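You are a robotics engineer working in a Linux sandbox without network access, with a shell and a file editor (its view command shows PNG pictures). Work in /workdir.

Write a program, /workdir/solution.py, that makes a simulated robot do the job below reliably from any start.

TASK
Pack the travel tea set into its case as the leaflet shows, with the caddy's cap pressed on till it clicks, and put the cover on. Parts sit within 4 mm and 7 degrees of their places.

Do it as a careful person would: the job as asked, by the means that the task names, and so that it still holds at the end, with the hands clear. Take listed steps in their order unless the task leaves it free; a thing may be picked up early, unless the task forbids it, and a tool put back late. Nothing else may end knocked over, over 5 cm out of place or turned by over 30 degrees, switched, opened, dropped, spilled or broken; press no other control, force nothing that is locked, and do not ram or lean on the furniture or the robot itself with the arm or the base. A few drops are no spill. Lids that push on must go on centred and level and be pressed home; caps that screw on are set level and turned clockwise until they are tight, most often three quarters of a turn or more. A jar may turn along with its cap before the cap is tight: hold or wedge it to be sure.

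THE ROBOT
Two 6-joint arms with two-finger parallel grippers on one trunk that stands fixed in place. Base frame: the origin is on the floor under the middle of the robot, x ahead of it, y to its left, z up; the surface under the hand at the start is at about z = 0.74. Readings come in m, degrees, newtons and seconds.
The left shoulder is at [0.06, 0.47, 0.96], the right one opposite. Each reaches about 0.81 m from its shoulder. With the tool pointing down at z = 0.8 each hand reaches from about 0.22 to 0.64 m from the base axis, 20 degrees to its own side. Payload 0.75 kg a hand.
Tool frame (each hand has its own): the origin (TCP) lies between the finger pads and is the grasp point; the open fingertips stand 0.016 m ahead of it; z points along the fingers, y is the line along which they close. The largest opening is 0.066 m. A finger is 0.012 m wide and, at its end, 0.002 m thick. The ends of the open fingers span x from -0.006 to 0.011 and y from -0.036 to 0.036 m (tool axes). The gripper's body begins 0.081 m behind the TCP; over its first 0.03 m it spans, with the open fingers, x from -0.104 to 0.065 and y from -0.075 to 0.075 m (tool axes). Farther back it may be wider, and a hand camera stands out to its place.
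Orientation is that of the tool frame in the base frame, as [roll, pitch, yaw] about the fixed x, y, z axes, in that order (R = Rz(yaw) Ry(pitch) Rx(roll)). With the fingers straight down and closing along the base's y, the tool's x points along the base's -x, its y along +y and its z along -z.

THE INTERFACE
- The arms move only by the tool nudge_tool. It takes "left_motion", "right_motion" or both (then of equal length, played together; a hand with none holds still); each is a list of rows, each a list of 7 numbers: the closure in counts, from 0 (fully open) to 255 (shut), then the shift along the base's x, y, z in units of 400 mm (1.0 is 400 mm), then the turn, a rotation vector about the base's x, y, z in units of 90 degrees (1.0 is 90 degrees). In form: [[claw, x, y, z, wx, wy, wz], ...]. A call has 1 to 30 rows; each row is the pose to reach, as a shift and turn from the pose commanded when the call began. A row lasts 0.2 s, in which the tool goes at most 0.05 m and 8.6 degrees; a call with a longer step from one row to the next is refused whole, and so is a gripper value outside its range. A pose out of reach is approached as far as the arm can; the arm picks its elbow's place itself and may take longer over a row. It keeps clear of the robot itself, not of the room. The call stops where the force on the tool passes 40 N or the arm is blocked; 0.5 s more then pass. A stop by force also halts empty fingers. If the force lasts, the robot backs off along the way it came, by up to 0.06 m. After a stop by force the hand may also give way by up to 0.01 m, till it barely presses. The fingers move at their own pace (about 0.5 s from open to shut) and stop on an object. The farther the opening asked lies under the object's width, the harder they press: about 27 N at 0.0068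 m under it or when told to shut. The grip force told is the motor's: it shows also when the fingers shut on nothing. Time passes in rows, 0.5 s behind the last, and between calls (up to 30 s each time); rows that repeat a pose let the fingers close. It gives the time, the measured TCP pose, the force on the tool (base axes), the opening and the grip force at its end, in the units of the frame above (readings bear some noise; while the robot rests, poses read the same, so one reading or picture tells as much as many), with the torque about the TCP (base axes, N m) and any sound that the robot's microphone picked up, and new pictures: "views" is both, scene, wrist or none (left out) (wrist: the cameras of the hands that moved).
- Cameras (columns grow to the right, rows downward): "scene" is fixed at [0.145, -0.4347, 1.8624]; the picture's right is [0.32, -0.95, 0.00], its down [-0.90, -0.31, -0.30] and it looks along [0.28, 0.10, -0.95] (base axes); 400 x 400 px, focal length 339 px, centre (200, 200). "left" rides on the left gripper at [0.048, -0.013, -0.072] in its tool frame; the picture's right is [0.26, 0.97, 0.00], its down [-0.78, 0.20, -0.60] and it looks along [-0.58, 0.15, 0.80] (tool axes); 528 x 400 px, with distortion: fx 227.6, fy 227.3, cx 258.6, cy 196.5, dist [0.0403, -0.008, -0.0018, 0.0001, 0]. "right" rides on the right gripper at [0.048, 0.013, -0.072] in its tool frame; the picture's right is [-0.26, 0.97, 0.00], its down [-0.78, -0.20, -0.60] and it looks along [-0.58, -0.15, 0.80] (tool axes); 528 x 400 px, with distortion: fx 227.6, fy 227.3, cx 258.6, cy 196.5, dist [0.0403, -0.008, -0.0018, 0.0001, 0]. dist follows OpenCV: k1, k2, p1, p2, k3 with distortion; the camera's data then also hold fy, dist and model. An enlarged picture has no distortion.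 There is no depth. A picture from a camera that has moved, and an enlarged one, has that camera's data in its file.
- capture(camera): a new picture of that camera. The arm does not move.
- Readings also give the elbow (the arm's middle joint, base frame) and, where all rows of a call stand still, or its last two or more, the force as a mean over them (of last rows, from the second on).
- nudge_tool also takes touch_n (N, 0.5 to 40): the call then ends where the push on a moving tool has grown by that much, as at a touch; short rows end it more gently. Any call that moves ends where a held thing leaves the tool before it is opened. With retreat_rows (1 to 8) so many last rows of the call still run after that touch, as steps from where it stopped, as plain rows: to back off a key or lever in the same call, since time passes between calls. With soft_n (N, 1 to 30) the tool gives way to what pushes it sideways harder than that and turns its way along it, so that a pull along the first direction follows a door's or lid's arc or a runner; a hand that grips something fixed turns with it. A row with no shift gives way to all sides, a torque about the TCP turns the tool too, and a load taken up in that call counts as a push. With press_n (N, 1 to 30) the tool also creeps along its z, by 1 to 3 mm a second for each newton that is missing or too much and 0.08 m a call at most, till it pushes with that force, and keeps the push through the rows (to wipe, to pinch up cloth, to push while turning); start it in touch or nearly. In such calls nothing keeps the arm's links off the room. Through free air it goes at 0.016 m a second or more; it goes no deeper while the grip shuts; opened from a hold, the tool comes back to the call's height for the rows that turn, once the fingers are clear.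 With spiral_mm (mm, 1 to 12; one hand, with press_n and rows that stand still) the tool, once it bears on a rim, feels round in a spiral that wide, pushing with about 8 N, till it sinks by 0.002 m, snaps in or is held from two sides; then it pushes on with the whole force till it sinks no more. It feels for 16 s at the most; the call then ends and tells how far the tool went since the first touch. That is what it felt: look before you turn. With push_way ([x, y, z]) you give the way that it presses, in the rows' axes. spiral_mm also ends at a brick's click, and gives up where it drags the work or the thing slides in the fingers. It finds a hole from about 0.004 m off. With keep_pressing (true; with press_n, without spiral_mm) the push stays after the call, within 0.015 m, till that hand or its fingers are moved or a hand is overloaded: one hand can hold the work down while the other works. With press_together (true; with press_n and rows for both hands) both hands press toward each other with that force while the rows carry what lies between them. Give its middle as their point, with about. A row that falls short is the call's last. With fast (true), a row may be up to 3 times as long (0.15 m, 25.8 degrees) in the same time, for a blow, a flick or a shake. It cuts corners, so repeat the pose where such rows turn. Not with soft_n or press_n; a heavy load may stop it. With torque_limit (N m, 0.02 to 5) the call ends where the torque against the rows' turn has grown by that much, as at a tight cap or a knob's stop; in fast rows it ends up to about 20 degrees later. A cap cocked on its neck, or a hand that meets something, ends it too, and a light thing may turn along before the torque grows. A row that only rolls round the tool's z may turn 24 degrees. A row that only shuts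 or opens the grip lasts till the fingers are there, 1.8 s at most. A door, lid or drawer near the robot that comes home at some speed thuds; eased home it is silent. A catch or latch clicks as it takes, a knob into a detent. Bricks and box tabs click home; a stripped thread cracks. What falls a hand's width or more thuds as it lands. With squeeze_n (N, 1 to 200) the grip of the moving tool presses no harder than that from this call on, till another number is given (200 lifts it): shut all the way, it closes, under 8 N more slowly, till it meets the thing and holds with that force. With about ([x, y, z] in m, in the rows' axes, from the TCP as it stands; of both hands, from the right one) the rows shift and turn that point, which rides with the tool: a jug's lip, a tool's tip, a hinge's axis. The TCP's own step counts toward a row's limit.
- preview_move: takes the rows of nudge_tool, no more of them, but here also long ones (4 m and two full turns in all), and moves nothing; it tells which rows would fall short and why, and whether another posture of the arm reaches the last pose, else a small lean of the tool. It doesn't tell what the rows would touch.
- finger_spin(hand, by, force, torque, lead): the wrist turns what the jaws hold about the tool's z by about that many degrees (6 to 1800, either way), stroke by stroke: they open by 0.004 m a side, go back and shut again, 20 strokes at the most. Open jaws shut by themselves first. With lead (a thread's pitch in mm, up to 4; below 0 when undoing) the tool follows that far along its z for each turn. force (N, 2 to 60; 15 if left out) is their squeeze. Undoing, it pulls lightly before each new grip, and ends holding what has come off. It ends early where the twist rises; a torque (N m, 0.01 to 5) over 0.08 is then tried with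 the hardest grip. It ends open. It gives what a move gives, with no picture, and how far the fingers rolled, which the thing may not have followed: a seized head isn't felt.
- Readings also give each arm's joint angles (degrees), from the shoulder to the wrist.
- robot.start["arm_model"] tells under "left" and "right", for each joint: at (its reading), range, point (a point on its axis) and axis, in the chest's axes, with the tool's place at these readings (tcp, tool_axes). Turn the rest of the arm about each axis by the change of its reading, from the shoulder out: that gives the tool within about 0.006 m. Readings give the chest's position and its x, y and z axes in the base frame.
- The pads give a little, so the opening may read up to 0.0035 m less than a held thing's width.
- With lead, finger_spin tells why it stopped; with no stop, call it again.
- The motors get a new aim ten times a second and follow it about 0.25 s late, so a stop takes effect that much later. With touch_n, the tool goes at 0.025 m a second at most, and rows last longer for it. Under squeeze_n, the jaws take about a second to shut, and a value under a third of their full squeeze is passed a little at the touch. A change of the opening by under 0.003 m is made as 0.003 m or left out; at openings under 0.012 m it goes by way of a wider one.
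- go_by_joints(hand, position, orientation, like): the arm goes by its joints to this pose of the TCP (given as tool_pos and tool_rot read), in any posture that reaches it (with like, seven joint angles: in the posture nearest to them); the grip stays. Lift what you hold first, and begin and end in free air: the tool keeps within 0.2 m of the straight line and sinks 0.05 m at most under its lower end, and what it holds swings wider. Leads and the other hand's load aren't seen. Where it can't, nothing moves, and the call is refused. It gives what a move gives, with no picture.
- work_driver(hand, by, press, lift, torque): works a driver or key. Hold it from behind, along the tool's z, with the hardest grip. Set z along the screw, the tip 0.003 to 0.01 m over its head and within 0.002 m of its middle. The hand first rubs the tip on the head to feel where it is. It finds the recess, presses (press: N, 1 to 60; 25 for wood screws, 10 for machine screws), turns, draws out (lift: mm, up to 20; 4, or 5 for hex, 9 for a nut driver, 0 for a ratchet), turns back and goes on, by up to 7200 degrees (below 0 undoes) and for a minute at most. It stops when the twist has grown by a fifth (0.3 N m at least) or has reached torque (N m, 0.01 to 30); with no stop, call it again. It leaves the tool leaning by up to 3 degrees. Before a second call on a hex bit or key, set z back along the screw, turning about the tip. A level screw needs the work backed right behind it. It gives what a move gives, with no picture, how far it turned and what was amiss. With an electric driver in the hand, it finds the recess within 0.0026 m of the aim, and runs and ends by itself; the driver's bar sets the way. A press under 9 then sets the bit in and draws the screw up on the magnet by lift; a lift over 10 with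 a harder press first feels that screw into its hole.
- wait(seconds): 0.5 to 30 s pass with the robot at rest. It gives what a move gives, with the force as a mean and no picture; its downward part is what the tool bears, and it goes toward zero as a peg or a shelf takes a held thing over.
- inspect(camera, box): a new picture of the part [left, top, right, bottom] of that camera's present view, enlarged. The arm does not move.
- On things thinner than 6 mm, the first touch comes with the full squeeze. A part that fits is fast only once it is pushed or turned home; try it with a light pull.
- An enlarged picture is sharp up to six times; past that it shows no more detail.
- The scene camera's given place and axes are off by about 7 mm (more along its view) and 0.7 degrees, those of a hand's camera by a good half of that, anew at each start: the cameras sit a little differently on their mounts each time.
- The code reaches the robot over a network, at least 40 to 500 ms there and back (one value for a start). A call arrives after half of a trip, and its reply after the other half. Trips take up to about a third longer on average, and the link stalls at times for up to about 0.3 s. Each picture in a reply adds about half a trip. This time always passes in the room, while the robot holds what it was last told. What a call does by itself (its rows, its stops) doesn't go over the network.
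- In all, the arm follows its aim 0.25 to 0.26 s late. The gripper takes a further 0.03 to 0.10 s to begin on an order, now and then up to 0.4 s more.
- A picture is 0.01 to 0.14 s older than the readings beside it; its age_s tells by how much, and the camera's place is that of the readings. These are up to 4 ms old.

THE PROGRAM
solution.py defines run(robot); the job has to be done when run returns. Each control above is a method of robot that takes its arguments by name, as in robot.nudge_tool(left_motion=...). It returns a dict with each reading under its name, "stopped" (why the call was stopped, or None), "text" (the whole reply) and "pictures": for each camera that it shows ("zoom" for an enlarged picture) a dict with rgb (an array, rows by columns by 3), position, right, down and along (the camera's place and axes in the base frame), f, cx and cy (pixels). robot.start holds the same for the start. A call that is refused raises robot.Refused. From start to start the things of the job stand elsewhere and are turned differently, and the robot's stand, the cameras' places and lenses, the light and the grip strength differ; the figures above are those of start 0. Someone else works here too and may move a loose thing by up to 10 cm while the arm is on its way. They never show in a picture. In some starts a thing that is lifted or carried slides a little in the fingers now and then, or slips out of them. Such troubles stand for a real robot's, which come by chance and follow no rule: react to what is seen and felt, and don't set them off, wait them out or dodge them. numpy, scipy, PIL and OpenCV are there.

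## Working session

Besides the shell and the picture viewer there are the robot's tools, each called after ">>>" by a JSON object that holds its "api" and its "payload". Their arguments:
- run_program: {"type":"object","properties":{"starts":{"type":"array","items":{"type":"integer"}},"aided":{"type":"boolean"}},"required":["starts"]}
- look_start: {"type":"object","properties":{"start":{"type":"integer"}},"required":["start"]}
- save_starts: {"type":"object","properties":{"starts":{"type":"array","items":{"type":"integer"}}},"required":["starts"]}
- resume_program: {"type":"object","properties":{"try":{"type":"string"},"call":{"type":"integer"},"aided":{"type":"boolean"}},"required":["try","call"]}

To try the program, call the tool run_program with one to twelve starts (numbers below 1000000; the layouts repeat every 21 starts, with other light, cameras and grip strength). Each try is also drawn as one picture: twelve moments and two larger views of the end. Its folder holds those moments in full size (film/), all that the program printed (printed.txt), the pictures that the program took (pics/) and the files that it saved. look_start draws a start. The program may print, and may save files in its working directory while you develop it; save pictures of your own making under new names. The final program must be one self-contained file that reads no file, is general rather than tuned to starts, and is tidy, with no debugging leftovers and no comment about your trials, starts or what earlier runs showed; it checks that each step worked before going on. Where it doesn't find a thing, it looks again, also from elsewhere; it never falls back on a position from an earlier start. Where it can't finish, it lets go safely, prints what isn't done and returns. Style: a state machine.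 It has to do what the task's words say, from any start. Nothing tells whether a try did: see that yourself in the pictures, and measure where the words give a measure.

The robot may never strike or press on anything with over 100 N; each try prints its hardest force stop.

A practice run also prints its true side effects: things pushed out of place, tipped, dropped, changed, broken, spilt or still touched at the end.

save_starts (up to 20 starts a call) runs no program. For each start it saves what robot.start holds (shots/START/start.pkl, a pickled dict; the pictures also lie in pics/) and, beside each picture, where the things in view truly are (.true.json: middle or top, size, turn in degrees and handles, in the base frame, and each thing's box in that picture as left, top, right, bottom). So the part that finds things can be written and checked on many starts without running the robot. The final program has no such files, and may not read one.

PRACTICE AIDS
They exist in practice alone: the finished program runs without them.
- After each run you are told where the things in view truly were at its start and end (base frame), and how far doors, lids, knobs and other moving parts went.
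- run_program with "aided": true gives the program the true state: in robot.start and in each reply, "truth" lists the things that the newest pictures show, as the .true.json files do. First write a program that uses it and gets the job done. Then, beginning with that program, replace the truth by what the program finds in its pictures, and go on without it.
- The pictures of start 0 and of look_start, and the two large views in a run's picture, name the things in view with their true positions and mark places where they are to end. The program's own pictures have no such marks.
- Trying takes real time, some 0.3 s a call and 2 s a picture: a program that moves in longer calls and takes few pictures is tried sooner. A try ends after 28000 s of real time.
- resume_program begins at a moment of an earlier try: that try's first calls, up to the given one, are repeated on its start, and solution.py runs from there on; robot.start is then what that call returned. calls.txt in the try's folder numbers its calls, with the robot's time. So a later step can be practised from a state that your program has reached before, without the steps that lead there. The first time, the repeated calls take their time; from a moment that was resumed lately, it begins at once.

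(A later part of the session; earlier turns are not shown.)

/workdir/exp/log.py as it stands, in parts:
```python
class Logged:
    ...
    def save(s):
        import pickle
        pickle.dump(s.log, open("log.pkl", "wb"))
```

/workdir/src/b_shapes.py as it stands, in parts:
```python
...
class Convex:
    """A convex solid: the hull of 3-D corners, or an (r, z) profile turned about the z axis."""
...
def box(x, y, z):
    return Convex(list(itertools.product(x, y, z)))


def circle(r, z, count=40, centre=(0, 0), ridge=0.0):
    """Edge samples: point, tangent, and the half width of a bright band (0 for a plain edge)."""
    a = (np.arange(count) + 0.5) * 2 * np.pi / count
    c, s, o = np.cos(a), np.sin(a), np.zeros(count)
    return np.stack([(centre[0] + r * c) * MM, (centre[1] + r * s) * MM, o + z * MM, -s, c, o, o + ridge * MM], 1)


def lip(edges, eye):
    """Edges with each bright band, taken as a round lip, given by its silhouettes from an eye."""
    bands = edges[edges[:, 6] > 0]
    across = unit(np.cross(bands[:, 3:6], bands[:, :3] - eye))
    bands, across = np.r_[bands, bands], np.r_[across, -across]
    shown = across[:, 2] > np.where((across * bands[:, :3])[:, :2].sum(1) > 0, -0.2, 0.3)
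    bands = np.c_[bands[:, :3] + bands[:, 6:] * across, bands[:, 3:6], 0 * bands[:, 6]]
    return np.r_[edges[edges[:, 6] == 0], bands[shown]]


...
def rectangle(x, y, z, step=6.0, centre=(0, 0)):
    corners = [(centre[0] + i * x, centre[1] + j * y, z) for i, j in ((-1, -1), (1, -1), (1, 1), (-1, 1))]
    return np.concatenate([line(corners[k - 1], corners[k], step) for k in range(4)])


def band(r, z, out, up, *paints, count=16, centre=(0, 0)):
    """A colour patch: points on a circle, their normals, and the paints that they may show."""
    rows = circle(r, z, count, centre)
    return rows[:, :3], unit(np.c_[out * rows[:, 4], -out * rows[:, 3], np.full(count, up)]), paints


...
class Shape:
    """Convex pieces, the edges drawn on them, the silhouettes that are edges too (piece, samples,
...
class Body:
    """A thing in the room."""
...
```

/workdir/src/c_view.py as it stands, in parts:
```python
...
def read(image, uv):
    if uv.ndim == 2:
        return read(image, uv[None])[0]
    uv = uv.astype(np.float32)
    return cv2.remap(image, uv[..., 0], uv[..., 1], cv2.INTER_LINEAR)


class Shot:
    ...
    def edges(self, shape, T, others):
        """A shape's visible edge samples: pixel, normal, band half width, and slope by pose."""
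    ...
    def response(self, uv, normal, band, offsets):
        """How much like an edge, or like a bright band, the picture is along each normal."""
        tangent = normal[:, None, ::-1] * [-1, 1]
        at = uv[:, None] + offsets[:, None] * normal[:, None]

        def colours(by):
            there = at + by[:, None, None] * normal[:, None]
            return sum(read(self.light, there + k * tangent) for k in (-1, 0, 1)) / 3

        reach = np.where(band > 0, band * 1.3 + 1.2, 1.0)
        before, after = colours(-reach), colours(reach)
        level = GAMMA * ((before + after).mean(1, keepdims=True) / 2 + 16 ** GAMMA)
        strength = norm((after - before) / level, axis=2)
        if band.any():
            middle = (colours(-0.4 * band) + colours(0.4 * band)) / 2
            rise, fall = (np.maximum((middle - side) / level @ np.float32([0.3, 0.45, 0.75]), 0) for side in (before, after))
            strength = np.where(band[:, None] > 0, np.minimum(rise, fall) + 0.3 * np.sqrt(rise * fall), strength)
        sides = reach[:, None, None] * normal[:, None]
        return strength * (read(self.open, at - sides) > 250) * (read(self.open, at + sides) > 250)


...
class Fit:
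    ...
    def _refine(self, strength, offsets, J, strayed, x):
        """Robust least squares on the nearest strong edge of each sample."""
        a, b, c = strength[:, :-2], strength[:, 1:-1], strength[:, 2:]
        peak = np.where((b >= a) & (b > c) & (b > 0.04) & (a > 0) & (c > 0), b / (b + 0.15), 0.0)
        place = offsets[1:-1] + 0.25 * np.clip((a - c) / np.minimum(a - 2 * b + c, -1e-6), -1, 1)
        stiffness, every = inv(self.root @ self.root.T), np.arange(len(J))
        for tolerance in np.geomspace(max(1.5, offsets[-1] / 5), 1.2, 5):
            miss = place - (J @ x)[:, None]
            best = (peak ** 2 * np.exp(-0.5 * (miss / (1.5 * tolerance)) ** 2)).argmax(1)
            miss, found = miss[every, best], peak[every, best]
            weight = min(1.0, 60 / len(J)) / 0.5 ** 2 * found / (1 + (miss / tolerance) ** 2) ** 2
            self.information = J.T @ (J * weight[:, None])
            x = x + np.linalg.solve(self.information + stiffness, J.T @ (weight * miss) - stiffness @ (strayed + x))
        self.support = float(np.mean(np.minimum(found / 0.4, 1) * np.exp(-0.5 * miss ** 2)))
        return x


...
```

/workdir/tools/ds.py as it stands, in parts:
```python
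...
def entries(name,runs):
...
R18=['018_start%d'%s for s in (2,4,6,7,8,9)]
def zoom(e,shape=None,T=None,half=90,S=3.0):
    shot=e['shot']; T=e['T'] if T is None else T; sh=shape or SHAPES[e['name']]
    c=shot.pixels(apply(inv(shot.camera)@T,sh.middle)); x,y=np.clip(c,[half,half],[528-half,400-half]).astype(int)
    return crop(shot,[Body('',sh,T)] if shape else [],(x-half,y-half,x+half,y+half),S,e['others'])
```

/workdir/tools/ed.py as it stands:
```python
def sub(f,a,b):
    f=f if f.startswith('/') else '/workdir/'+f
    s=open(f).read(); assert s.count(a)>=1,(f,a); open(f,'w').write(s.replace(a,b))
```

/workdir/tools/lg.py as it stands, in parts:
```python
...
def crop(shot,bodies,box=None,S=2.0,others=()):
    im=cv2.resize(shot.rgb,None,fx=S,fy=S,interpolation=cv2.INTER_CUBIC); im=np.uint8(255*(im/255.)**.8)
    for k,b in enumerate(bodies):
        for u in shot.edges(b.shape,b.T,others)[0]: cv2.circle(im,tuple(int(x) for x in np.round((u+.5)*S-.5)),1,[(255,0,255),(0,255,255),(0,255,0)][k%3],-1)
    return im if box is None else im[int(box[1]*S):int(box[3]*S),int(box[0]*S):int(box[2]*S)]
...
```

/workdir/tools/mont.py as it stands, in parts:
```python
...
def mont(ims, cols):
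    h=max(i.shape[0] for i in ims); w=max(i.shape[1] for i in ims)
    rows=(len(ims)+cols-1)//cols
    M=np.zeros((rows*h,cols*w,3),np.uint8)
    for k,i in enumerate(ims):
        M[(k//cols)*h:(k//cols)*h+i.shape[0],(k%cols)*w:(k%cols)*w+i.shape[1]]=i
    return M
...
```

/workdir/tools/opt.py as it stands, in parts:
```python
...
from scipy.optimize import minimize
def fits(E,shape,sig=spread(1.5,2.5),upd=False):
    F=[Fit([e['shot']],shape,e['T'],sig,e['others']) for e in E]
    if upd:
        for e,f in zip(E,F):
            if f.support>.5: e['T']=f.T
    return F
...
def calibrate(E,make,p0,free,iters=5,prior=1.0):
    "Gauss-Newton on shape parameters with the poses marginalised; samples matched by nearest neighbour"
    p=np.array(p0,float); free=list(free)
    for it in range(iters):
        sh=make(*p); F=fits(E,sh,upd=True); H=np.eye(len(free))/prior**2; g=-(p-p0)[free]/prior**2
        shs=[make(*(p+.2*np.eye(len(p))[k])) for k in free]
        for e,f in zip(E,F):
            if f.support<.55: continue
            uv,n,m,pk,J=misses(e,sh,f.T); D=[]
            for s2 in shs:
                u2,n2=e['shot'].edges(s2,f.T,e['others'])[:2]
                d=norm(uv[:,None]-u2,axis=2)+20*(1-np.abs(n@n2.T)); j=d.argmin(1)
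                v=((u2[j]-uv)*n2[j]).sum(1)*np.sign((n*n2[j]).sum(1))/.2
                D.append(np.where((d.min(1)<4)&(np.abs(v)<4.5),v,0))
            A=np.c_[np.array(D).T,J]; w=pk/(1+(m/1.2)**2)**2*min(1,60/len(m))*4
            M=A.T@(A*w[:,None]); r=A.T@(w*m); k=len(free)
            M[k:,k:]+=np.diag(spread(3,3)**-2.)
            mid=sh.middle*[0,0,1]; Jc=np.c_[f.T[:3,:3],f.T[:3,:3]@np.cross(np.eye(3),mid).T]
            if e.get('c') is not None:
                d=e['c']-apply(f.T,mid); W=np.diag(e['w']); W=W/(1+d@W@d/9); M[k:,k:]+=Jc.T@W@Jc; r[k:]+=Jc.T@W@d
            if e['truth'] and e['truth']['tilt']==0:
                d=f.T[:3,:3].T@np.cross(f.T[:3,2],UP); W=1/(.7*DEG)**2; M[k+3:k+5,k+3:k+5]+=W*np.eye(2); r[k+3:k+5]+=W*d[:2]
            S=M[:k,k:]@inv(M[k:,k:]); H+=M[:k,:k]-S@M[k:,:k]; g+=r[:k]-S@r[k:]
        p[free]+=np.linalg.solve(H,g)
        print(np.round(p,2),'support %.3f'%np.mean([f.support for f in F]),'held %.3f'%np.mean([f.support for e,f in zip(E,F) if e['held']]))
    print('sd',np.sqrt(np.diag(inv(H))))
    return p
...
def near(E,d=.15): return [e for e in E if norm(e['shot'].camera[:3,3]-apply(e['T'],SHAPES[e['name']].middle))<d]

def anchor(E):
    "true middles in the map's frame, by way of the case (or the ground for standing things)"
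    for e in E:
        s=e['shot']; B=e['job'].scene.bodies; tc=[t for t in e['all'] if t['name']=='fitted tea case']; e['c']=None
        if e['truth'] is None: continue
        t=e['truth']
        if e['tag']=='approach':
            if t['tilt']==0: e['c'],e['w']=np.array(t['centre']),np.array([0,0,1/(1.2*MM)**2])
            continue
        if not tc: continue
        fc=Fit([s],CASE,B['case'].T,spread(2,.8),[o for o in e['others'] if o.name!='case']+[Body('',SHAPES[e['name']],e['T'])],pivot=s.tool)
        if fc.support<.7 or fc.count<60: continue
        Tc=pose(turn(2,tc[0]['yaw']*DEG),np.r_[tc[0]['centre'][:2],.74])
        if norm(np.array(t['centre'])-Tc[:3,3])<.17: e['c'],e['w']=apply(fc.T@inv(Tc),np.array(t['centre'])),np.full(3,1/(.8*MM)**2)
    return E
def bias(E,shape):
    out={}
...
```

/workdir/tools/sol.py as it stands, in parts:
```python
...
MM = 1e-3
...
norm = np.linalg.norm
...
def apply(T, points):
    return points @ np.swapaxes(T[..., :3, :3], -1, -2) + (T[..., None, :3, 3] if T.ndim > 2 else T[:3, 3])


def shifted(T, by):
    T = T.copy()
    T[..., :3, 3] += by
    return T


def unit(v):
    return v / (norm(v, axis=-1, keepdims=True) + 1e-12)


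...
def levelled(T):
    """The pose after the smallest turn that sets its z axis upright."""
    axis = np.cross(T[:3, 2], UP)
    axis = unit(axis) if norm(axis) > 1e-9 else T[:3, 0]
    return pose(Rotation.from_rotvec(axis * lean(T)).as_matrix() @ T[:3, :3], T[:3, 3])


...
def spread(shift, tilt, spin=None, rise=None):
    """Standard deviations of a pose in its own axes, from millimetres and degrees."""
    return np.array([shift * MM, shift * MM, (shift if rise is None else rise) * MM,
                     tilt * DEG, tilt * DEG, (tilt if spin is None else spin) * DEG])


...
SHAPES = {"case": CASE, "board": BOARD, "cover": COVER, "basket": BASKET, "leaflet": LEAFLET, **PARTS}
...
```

View /workdir/out/m1.png

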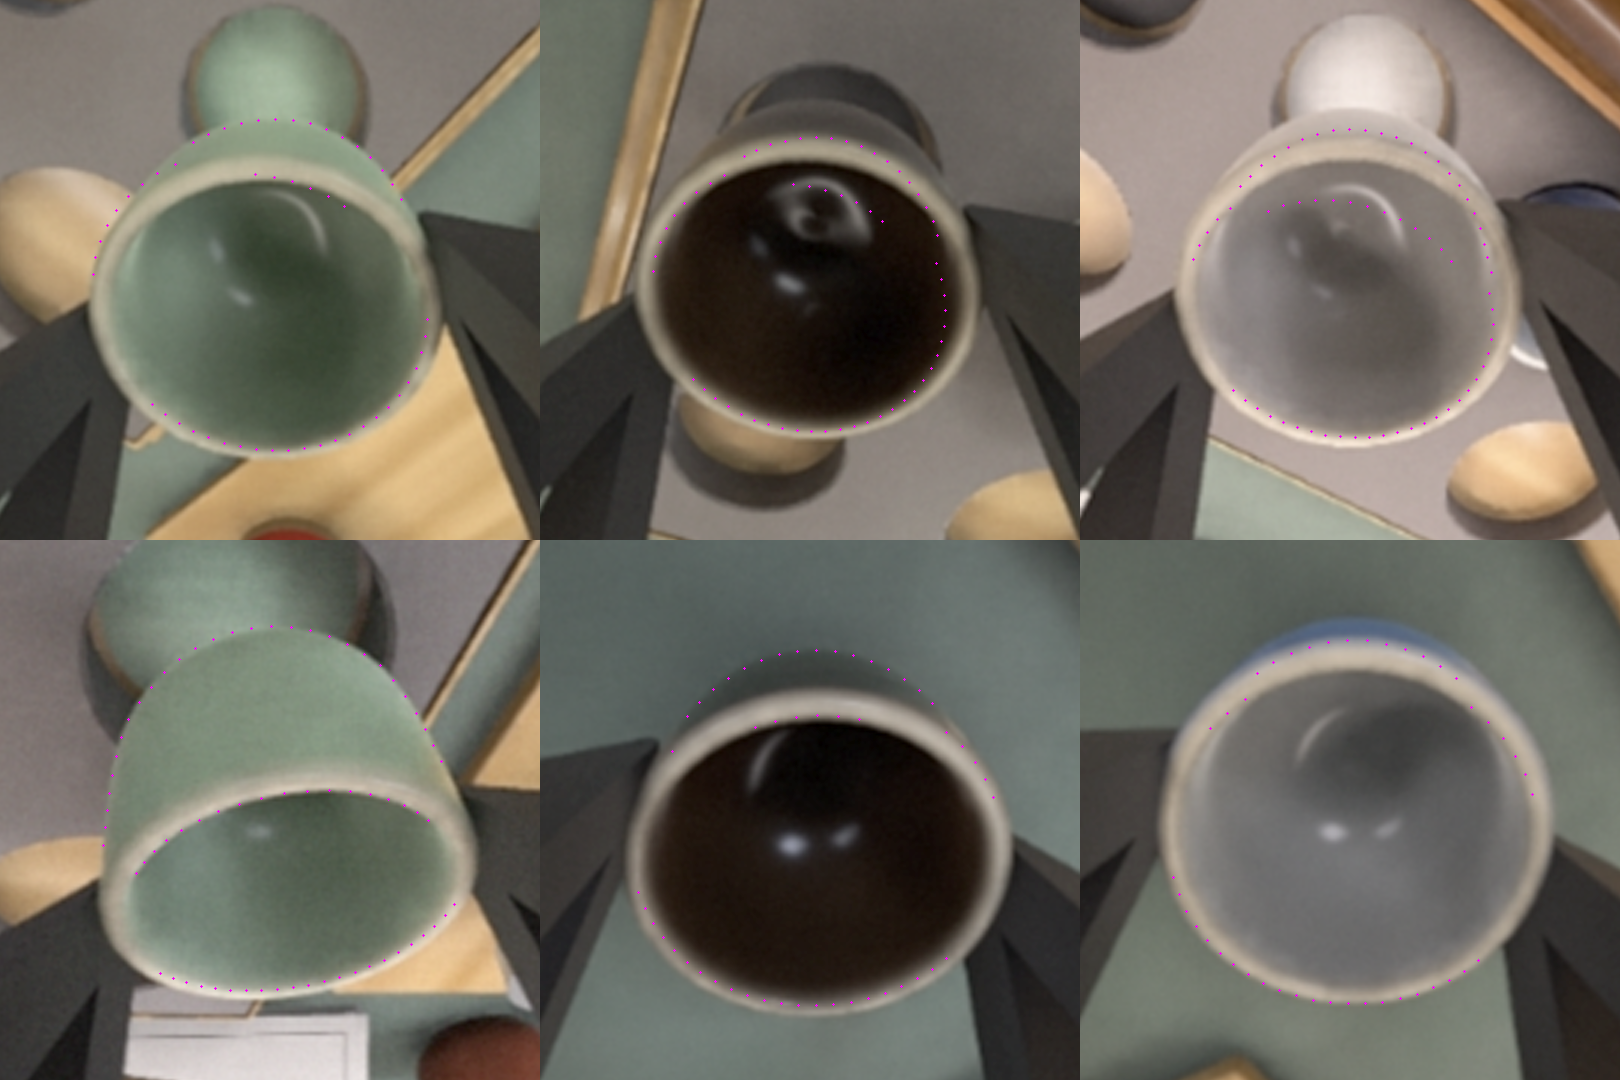

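```bash
cd /workdir/tools; python - <<'E'
from ed import sub
sub('src/b_shapes.py','''    bands = edges[edges[:, 6] > 0]
    across = unit(np.cross(bands[:, 3:6], bands[:, :3] - eye))
    bands, across = np.r_[bands, bands], np.r_[across, -across]
    shown = across[:, 2] > np.where((across * bands[:, :3])[:, :2].sum(1) > 0, -0.2, 0.3)
    bands = np.c_[bands[:, :3] + bands[:, 6:] * across, bands[:, 3:6], 0 * bands[:, 6]]
    return np.r_[edges[edges[:, 6] == 0], bands[shown]]
''','''    bands = np.concatenate([edges[edges[:, 6] > 0] * [1, 1, 1, way, way, way, 1] for way in (-1, 1)])
    across = unit(np.cross(bands[:, 3:6], bands[:, :3] - eye))
    shown = across[:, 2] > np.where((across * bands[:, :3])[:, :2].sum(1) > 0, -0.2, 0.3)
    bands = np.c_[bands[:, :3] + bands[:, 6:] * across, bands[:, 3:6], -bands[:, 6]]
    return np.r_[edges[edges[:, 6] <= 0], bands[shown]]
''')
sub('src/b_shapes.py','''    """Edge samples: point, tangent, and the half width of a bright band (0 for a plain edge)."""''','''    """Edge samples: point, tangent, and the half width of a bright band
    (0 for a plain edge, below 0 for one that is brighter on its left)."""''')
sub('src/c_view.py','''        if band.any():
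''','''        strength[(band[:, None] < 0) & ((after - before).sum(2) > 0)] *= 0.2
        if (band > 0).any():
''')
sub('src/c_view.py','''        for tolerance in np.geomspace(max(1.5, offsets[-1] / 5), 1.2, 5):
            miss = place - (J @ x)[:, None]
            best = (peak ** 2 * np.exp(-0.5 * (miss / (1.5 * tolerance)) ** 2)).argmax(1)
            miss, found = miss[every, best], peak[every, best]
            weight = min(1.0, 60 / len(J)) / 0.5 ** 2 * found / (1 + (miss / tolerance) ** 2) ** 2''','''        blur = np.hypot(0.9, 0.3 * MM * norm(J[:, :3], axis=1))[:, None]
        place, J = place / blur, J / blur
        for tolerance in np.geomspace(max(1.5, offsets[-1] / 5), 1.2, 5):
            miss = place - (J @ x)[:, None]
            best = (peak ** 2 * np.exp(-0.5 * (miss / (1.5 * tolerance)) ** 2)).argmax(1)
            miss, found = miss[every, best], peak[every, best]
            weight = min(1.0, 60 / len(J)) / 0.5 ** 2 * found / (1 + (miss / tolerance) ** 2) ** 2''')
s=open('opt.py').read()
s=s.replace("F=fits(E,sh,upd=True)","F=fits(E,sh)")
s=s.replace('''    return E
def bias''','''    for e in E:
        if e['c'] is not None and e['truth']['tilt']==0: e['T']=levelled(e['T'])
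        if e['c'] is not None: e['T']=shifted(e['T'],(e['c']-apply(e['T'],SHAPES[e['name']].middle*[0,0,1]))*(e['w']>0))
    return E
def bias''').replace("sig=spread(1.5,2.5)","sig=spread(1.0,1.5)")
open('opt.py','w').write(s)
E
python - <<'E'
from opt import *
E=anchor(near(entries('cup',R18[:4]))); print(len(E))
def make(r0,r1,r2,r3,r4,rc,zc,t,zb):
    return Shape([Convex([(r0,zb),(r1,4.5),(r2,9),(r3,15),(r4,zc)])],[circle(22.07,33.4,56,ridge=1.6)],[(0,64,3.,30.)],fine=[circle(rc,zc,56,ridge=t)])
p=[14,18.3,20.6,22,23.4,21.9,32.7,1.3,0]
bias(E,make(*p))
p=calibrate(E,make,p,[1,2,3,4,5,6,7],iters=7)
bias(E,make(*p))
H=[e for e in E if e['held']]; H=H[::len(H)//6][:6]
save('../out/m1.png',mont([zoom(e,make(*p),f.T) for e,f in zip(H,fits(H,make(*p)))],3))
E
```

```text
99
   approach 22 median [ 0.    0.    0.57 -0.04] sd [0.   0.   0.56 0.65]
   held 45 median [ 0.46 -0.21  0.17 -0.22] sd [0.72 0.74 0.78 0.63]
   check 10 median [ 0.78 -0.01  0.64 -0.29] sd [0.54 0.42 0.87 0.28]
[14.   18.41 20.75 22.02 23.66 21.9  33.02  1.16  0.  ] support 0.902 held 0.868
[14.   18.5  20.85 22.06 23.81 21.94 33.14  1.11  0.  ] support 0.913 held 0.880
[14.   18.57 20.91 22.09 23.87 21.96 33.15  1.09  0.  ] support 0.914 held 0.882
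[14.   18.64 20.95 22.11 23.89 21.98 33.12  1.08  0.  ] support 0.914 held 0.882
[14.   18.69 20.99 22.13 23.9  21.99 33.07  1.08  0.  ] support 0.915 held 0.882
[14.   18.75 21.01 22.14 23.91 21.99 33.02  1.08  0.  ] support 0.915 held 0.883
[14.   18.8  21.04 22.16 23.92 22.   32.97  1.08  0.  ] support 0.915 held 0.883
sd [0.06 0.03 0.02 0.06 0.03 0.08 0.02]
   approach 22 median [ 0.    0.    0.61 -0.33] sd [0.   0.   0.57 0.54]
   held 45 median [ 1.03 -0.27 -0.11 -0.23] sd [0.85 0.74 0.73 0.37]
   check 10 median [ 0.87  0.    0.72 -0.22] sd [0.55 0.43 0.75 0.3 ]
```

View /workdir/out/m1.png

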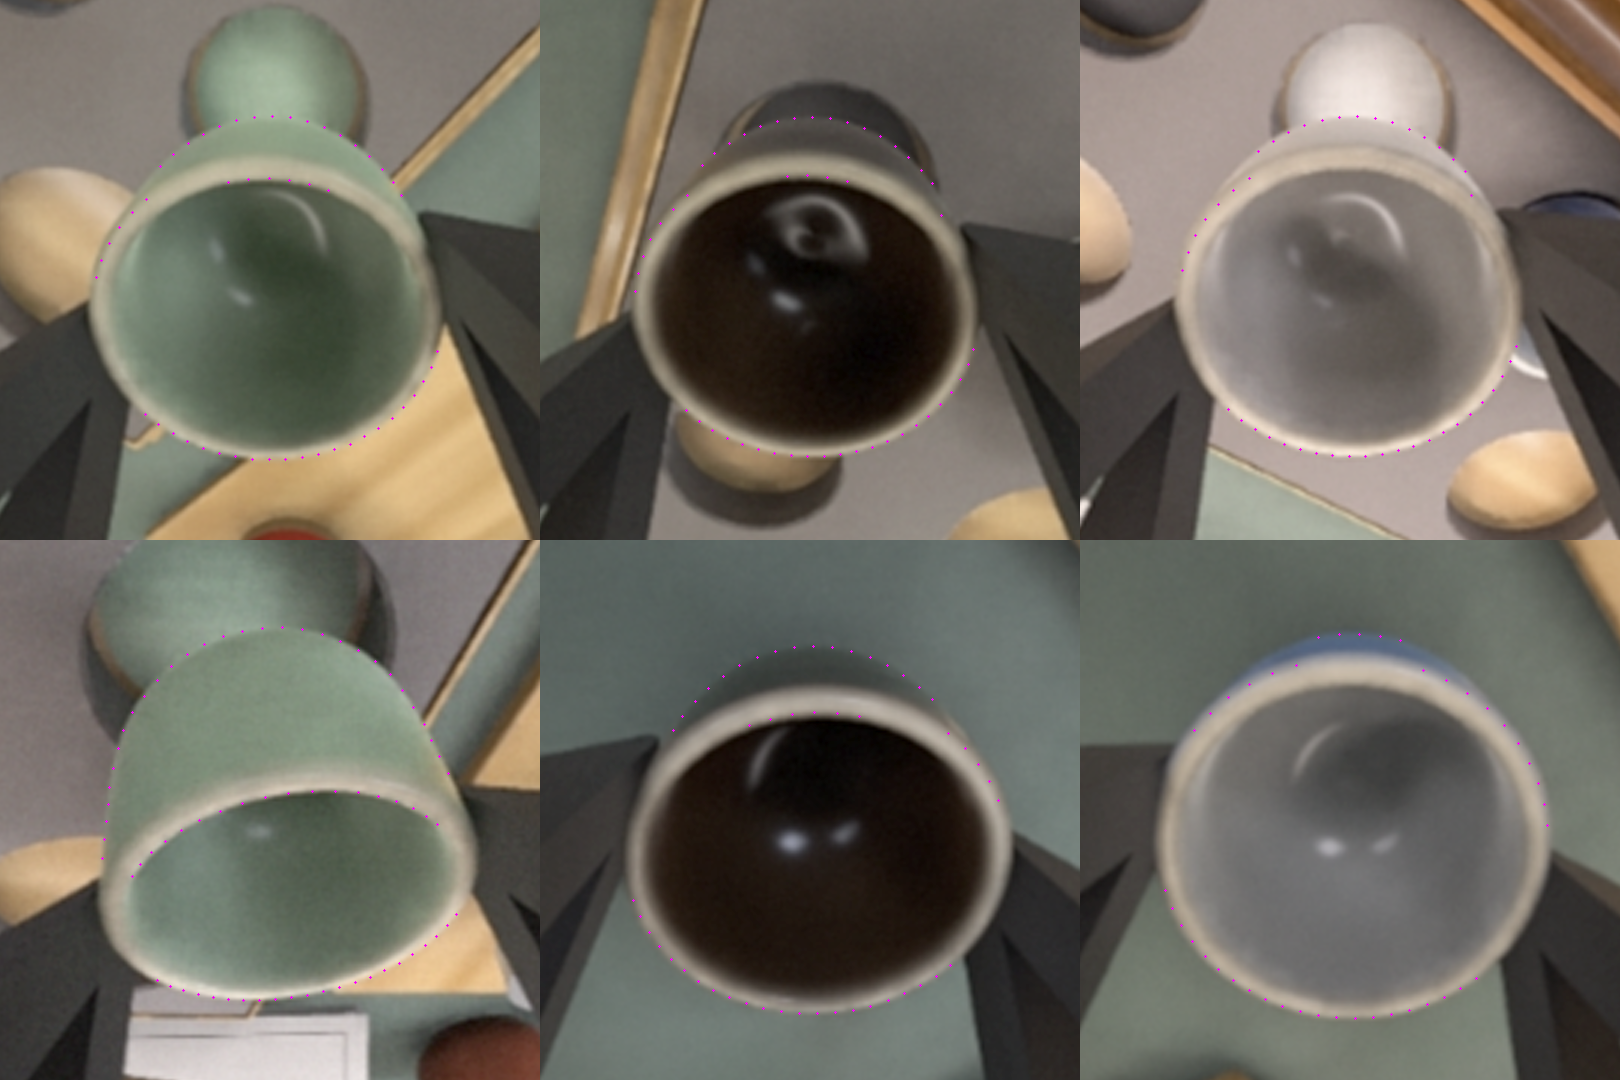

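```bash
cd /workdir/tools; python - <<'E'
from ed import sub
sub('src/b_shapes.py','> 0, -0.2, 0.3)','> 0, -0.2, 0.15)')
E
python - <<'E'
from opt import *
E=[e for n in ('scoop','cup','pot') for e in entries(n,R18) if e['held'] and e['job'].leg.goal is None][::3]
for e in E:
    B=e['job'].scene.bodies; e['others']=[o for o in e['others'] if o.name!='case']+[Body('',SHAPES[e['name']],e['T'])]; e['T']=B['case'].T; e['name']='case'; e['truth']=None; e['c']=None
print(len(E))
def make(cz,cr,bz,br,sz,sx,sy,fx,fy,cy,by,sly,x1,x2,x3,x4,x5):
    P=[(-x1,cy,22.7+cr,cz),(-x2,cy,22.7+cr,cz),(x2,cy,22.7+cr,cz),(x1,cy,22.7+cr,cz),(x3,by,30.9+br,bz),(x4,by,27.95+br,bz),(x5,by,23.4+br,bz)]
    return Shape([box((-138.5,138.5),(-93.5,93.5),(0,24))],[circle(r,z,32,(x,y)) for x,y,r,z in P]+[rectangle(sx,sy,sz,centre=(0,sly)),rectangle(fx,fy,26)])
p=[26,0,26,0,26,54.06,12.1,134.75,89.25,-24.1,46.9,-71.8,102,34,-88,5,92]
p=calibrate(E,make,p,[0,1,2,3,4,5,6,7,8,9,10,11,14,15,16],iters=5)
sh=make(*p); F=fits(E,sh); ims=[]
for k in (2,14,30,45):
    e=E[k]; ims.append(crop(e['shot'],[Body('',sh,F[k].T)],(64,0,464,300),2.0,e['others']))
save('../out/m1.png',mont(ims,2))
E
```

```text
36
[ 26.22   0.24  26.24   0.19  26.42  54.22  12.45 135.    89.53 -23.91  46.97 -71.52 102.    34.   -87.94   5.    91.9 ] support 0.806 held 0.806
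[ 26.39   0.37  26.44   0.29  26.6   54.3   12.6  135.19  89.69 -23.73  47.05 -71.43 102.    34.   -87.97   4.99  91.86] support 0.849 held 0.849
[ 26.5    0.45  26.6    0.37  26.61  54.31  12.66 135.33  89.83 -23.67  47.08 -71.48 102.    34.   -88.04   4.94  91.88] support 0.863 held 0.863
[ 26.56   0.49  26.59   0.41  26.73  54.36  12.68 135.42  89.91 -23.68  47.1  -71.53 102.    34.   -88.04   4.93  91.86] support 0.868 held 0.868
[ 26.58   0.51  26.63   0.42  26.75  54.38  12.69 135.45  89.94 -23.65  47.1  -71.55 102.    34.   -88.02   4.94  91.86] support 0.868 held 0.868
sd [0.12 0.02 0.1  0.03 0.23 0.11 0.05 0.09 0.08 0.07 0.07 0.09 0.09 0.07 0.09]Traceback (most recent call last):
  File "<stdin>", line 13, in <module>
IndexError: list index out of range
```

View /workdir/out/m1.png

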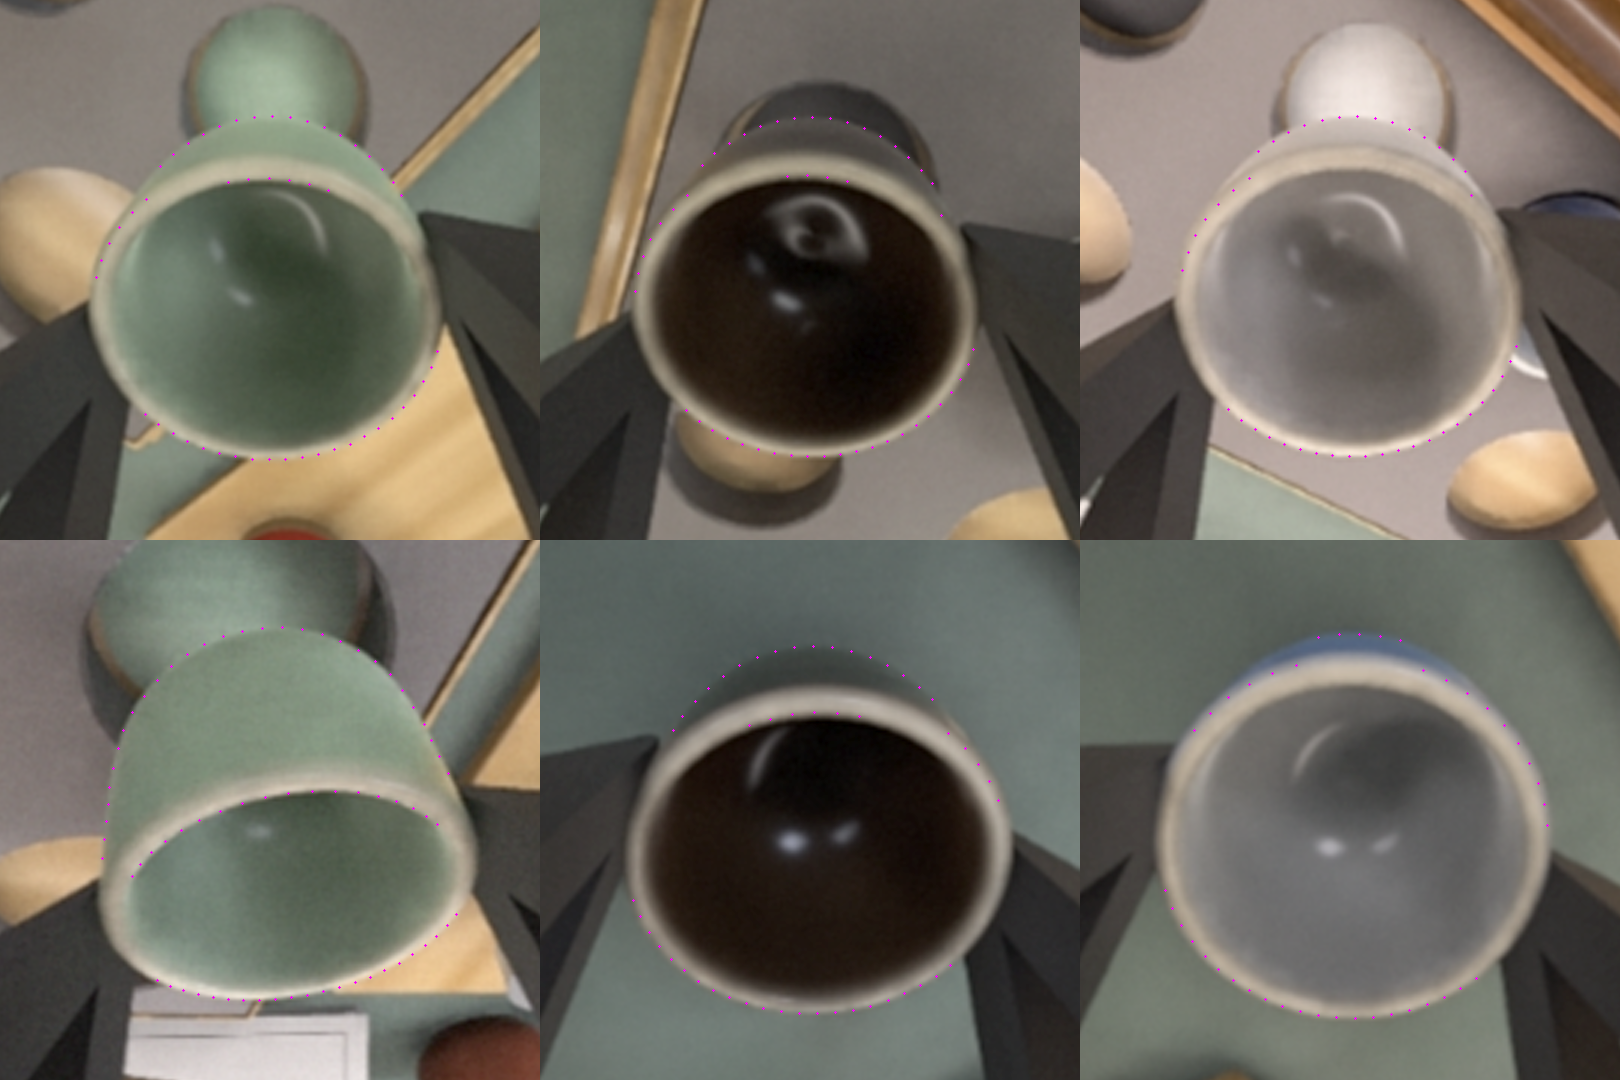

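```bash
cd /workdir/tools; cat > cs.py <<'E'
from opt import *
def cases(runs=R18,names=('scoop','cup','pot','caddy'),k=2):
    E=[e for n in names for e in entries(n,runs) if e['held'] and e['job'].leg.goal is None][::k]
    for e in E:
        B=e['job'].scene.bodies; e['others']=[o for o in e['others'] if o.name!='case']+[Body('',SHAPES[e['name']],e['T'])]; e['T']=B['case'].T; e['name']='case'; e['truth']=None; e['c']=None
    return E
def make(cz,cr,bz,br,sz,sx,sy,fx,fy,cy,by,sly,x1,x2,x3,x4,x5):
    P=[(-x1,cy,22.7+cr,cz),(-x2,cy,22.7+cr,cz),(x2,cy,22.7+cr,cz),(x1,cy,22.7+cr,cz),(x3,by,30.9+br,bz),(x4,by,27.95+br,bz),(x5,by,23.4+br,bz)]
    return Shape([box((-138.5,138.5),(-93.5,93.5),(0,24))],[circle(r,z,32,(x,y)) for x,y,r,z in P]+[rectangle(sx,sy,sz,centre=(0,sly)),rectangle(fx,fy,26)])
p=[26.58,0.51,26.63,0.42,26.75,54.38,12.69,135.45,89.94,-23.65,47.1,-71.55,102.,34.,-88.02,4.94,91.86]
E
python - <<'E'
from cs import *
E=cases(R18[:3],('scoop','cup'),3); sh=make(*p); F=fits(E,sh); ims=[]
for k in (0,5):
    e=E[k]; ims.append(crop(e['shot'],[Body('',sh,F[k].T)],(64,0,464,190),4.0,e['others']))
save('../out/m1.png',mont(ims,1))
E
```

```text
(no output)
```

View /workdir/out/m1.png

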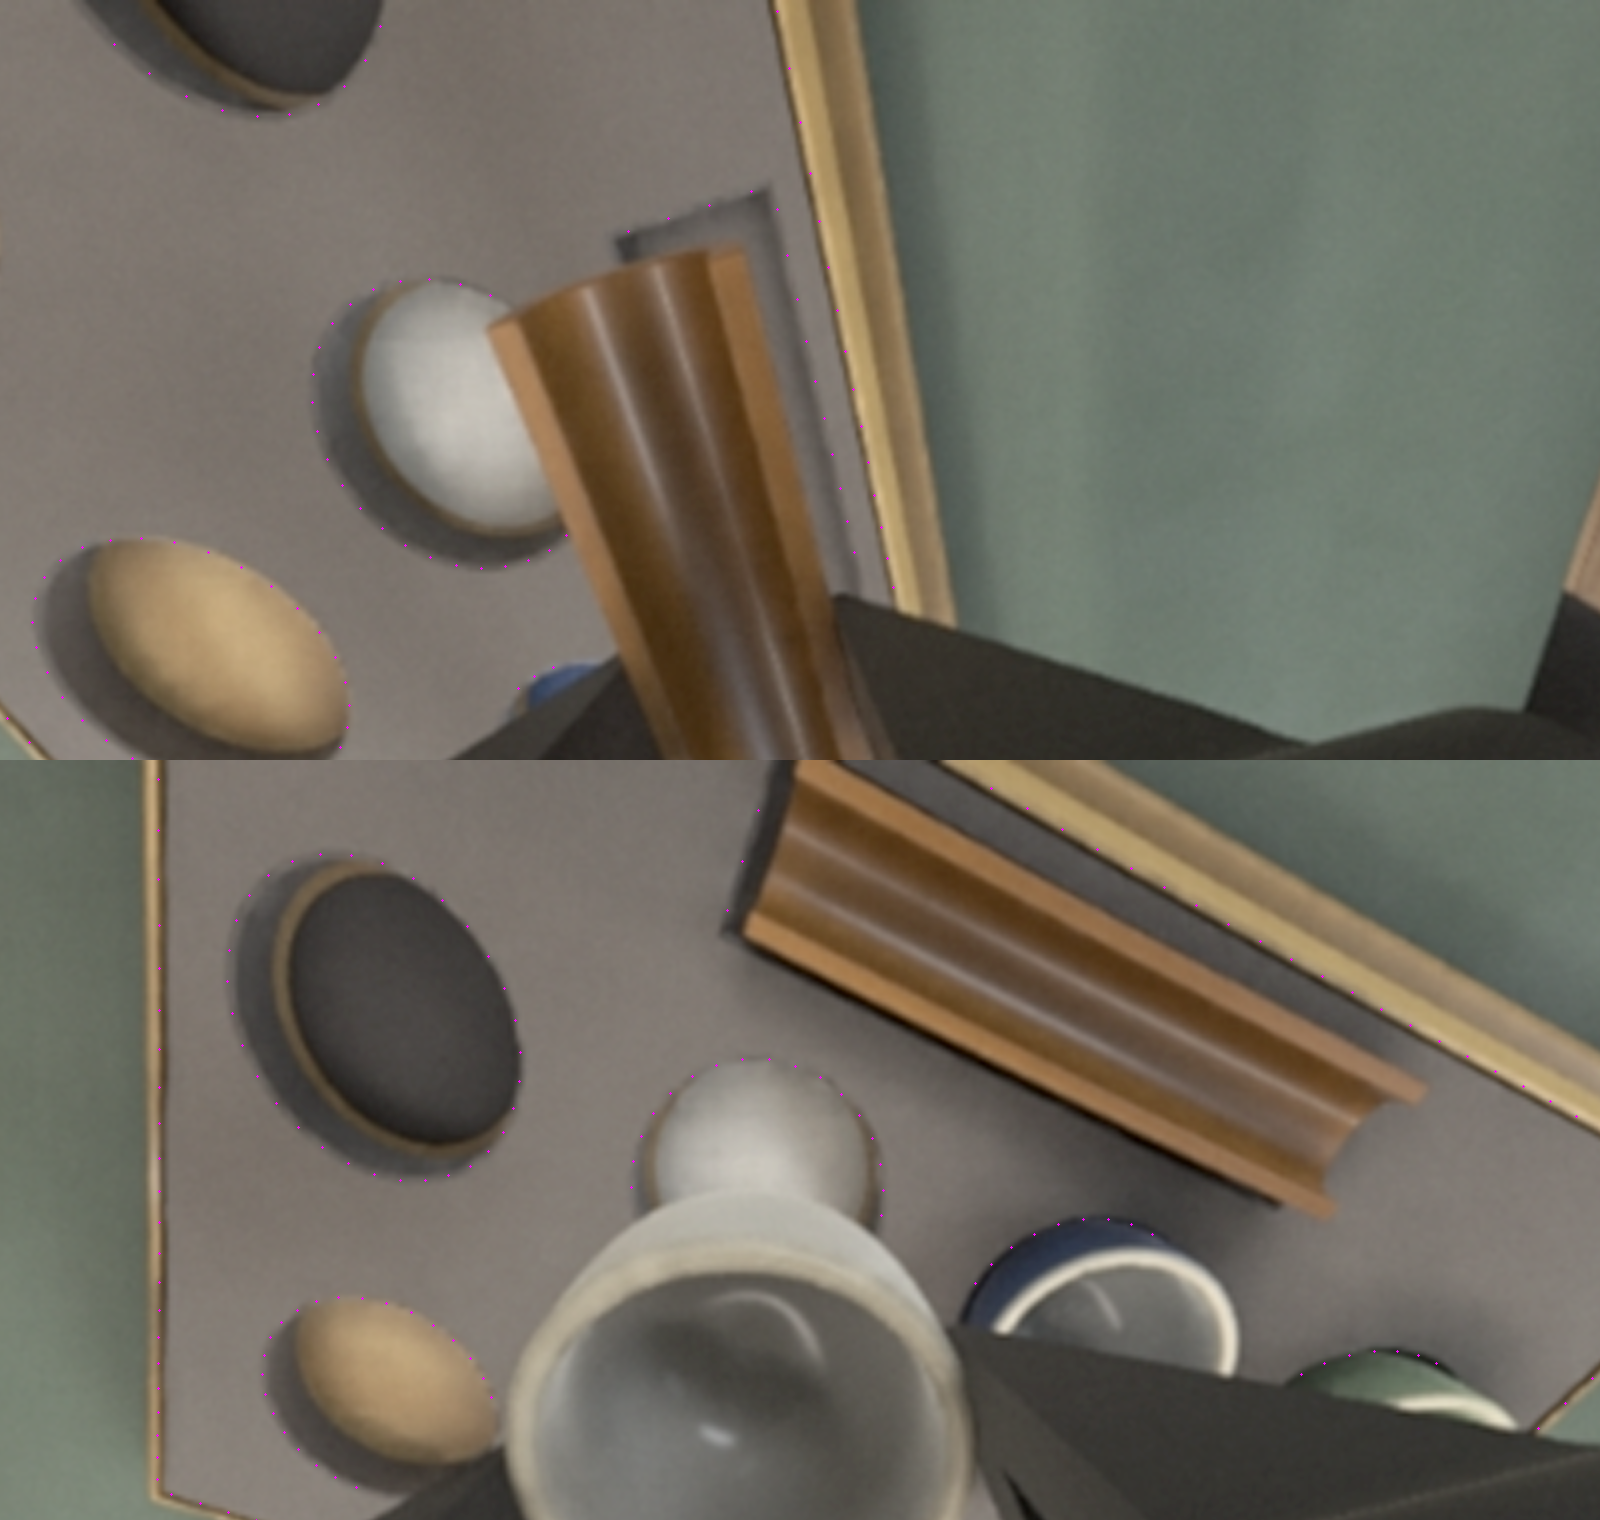

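```bash
cd /workdir/tools; python - <<'E'
from cs import *
E=cases()
def make(cr,br,bz,sx,sy,fx,fy,cy,by,sly,x3,x4,x5,sg):
    P=[(-102,cy,22.7+cr),(-34,cy,22.7+cr),(34,cy,22.7+cr),(102,cy,22.7+cr),(x3,by,30.9+br),(x4,by,27.95+br),(x5,by,23.4+br)]
    R=rectangle(fx,fy,bz)*[1,1,1,sg,sg,sg,1]; R[:,6]=-1e-3
    return Shape([box((-138.5,138.5),(-93.5,93.5),(0,24))],[circle(r,26,32,(x,y)) for x,y,r in P]+[rectangle(sx,sy,26,centre=(0,sly)),R])
for sg in (1,-1):
    p=calibrate(E,make,[.5,.42,25.4,54.38,12.69,135.45,89.94,-23.65,47.1,-71.55,-88,5,92,sg],range(13),iters=4)
E
```

```text
[  0.57   0.48  26.22  54.54  12.79 135.16  89.93 -23.76  47.05 -71.57 -88.1    5.01  91.95   1.  ] support 0.827 held 0.827
[  0.61   0.53  26.79  54.62  12.86 134.96  89.86 -23.8   47.04 -71.51 -88.17   5.01  91.96   1.  ] support 0.851 held 0.851
[  0.63   0.56  27.06  54.61  12.9  134.85  89.79 -23.8   47.04 -71.44 -88.2    5.02  91.97   1.  ] support 0.862 held 0.862
[  0.64   0.56  27.18  54.6   12.91 134.78  89.73 -23.79  47.04 -71.4  -88.18   5.03  91.97   1.  ] support 0.863 held 0.863
sd [0.01 0.02 0.05 0.07 0.04 0.06 0.05 0.05 0.04 0.05 0.06 0.05 0.05]
[  0.55   0.46  25.07  54.46  12.79 135.43  89.9  -23.51  47.13 -71.35 -87.81   5.04  91.97  -1.  ] support 0.836 held 0.836
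[  0.58   0.47  24.93  54.51  12.82 135.41  89.85 -23.43  47.16 -71.24 -87.72   5.07  91.95  -1.  ] support 0.848 held 0.848
[  0.61   0.47  24.88  54.53  12.85 135.31  89.81 -23.39  47.16 -71.18 -87.62   5.09  91.92  -1.  ] support 0.849 held 0.849
[  0.61   0.46  24.84  54.52  12.86 135.18  89.74 -23.36  47.12 -71.09 -87.53   5.11  91.88  -1.  ] support 0.853 held 0.853
sd [0.01 0.02 0.06 0.07 0.04 0.06 0.06 0.05 0.05 0.06 0.06 0.05 0.06]
```

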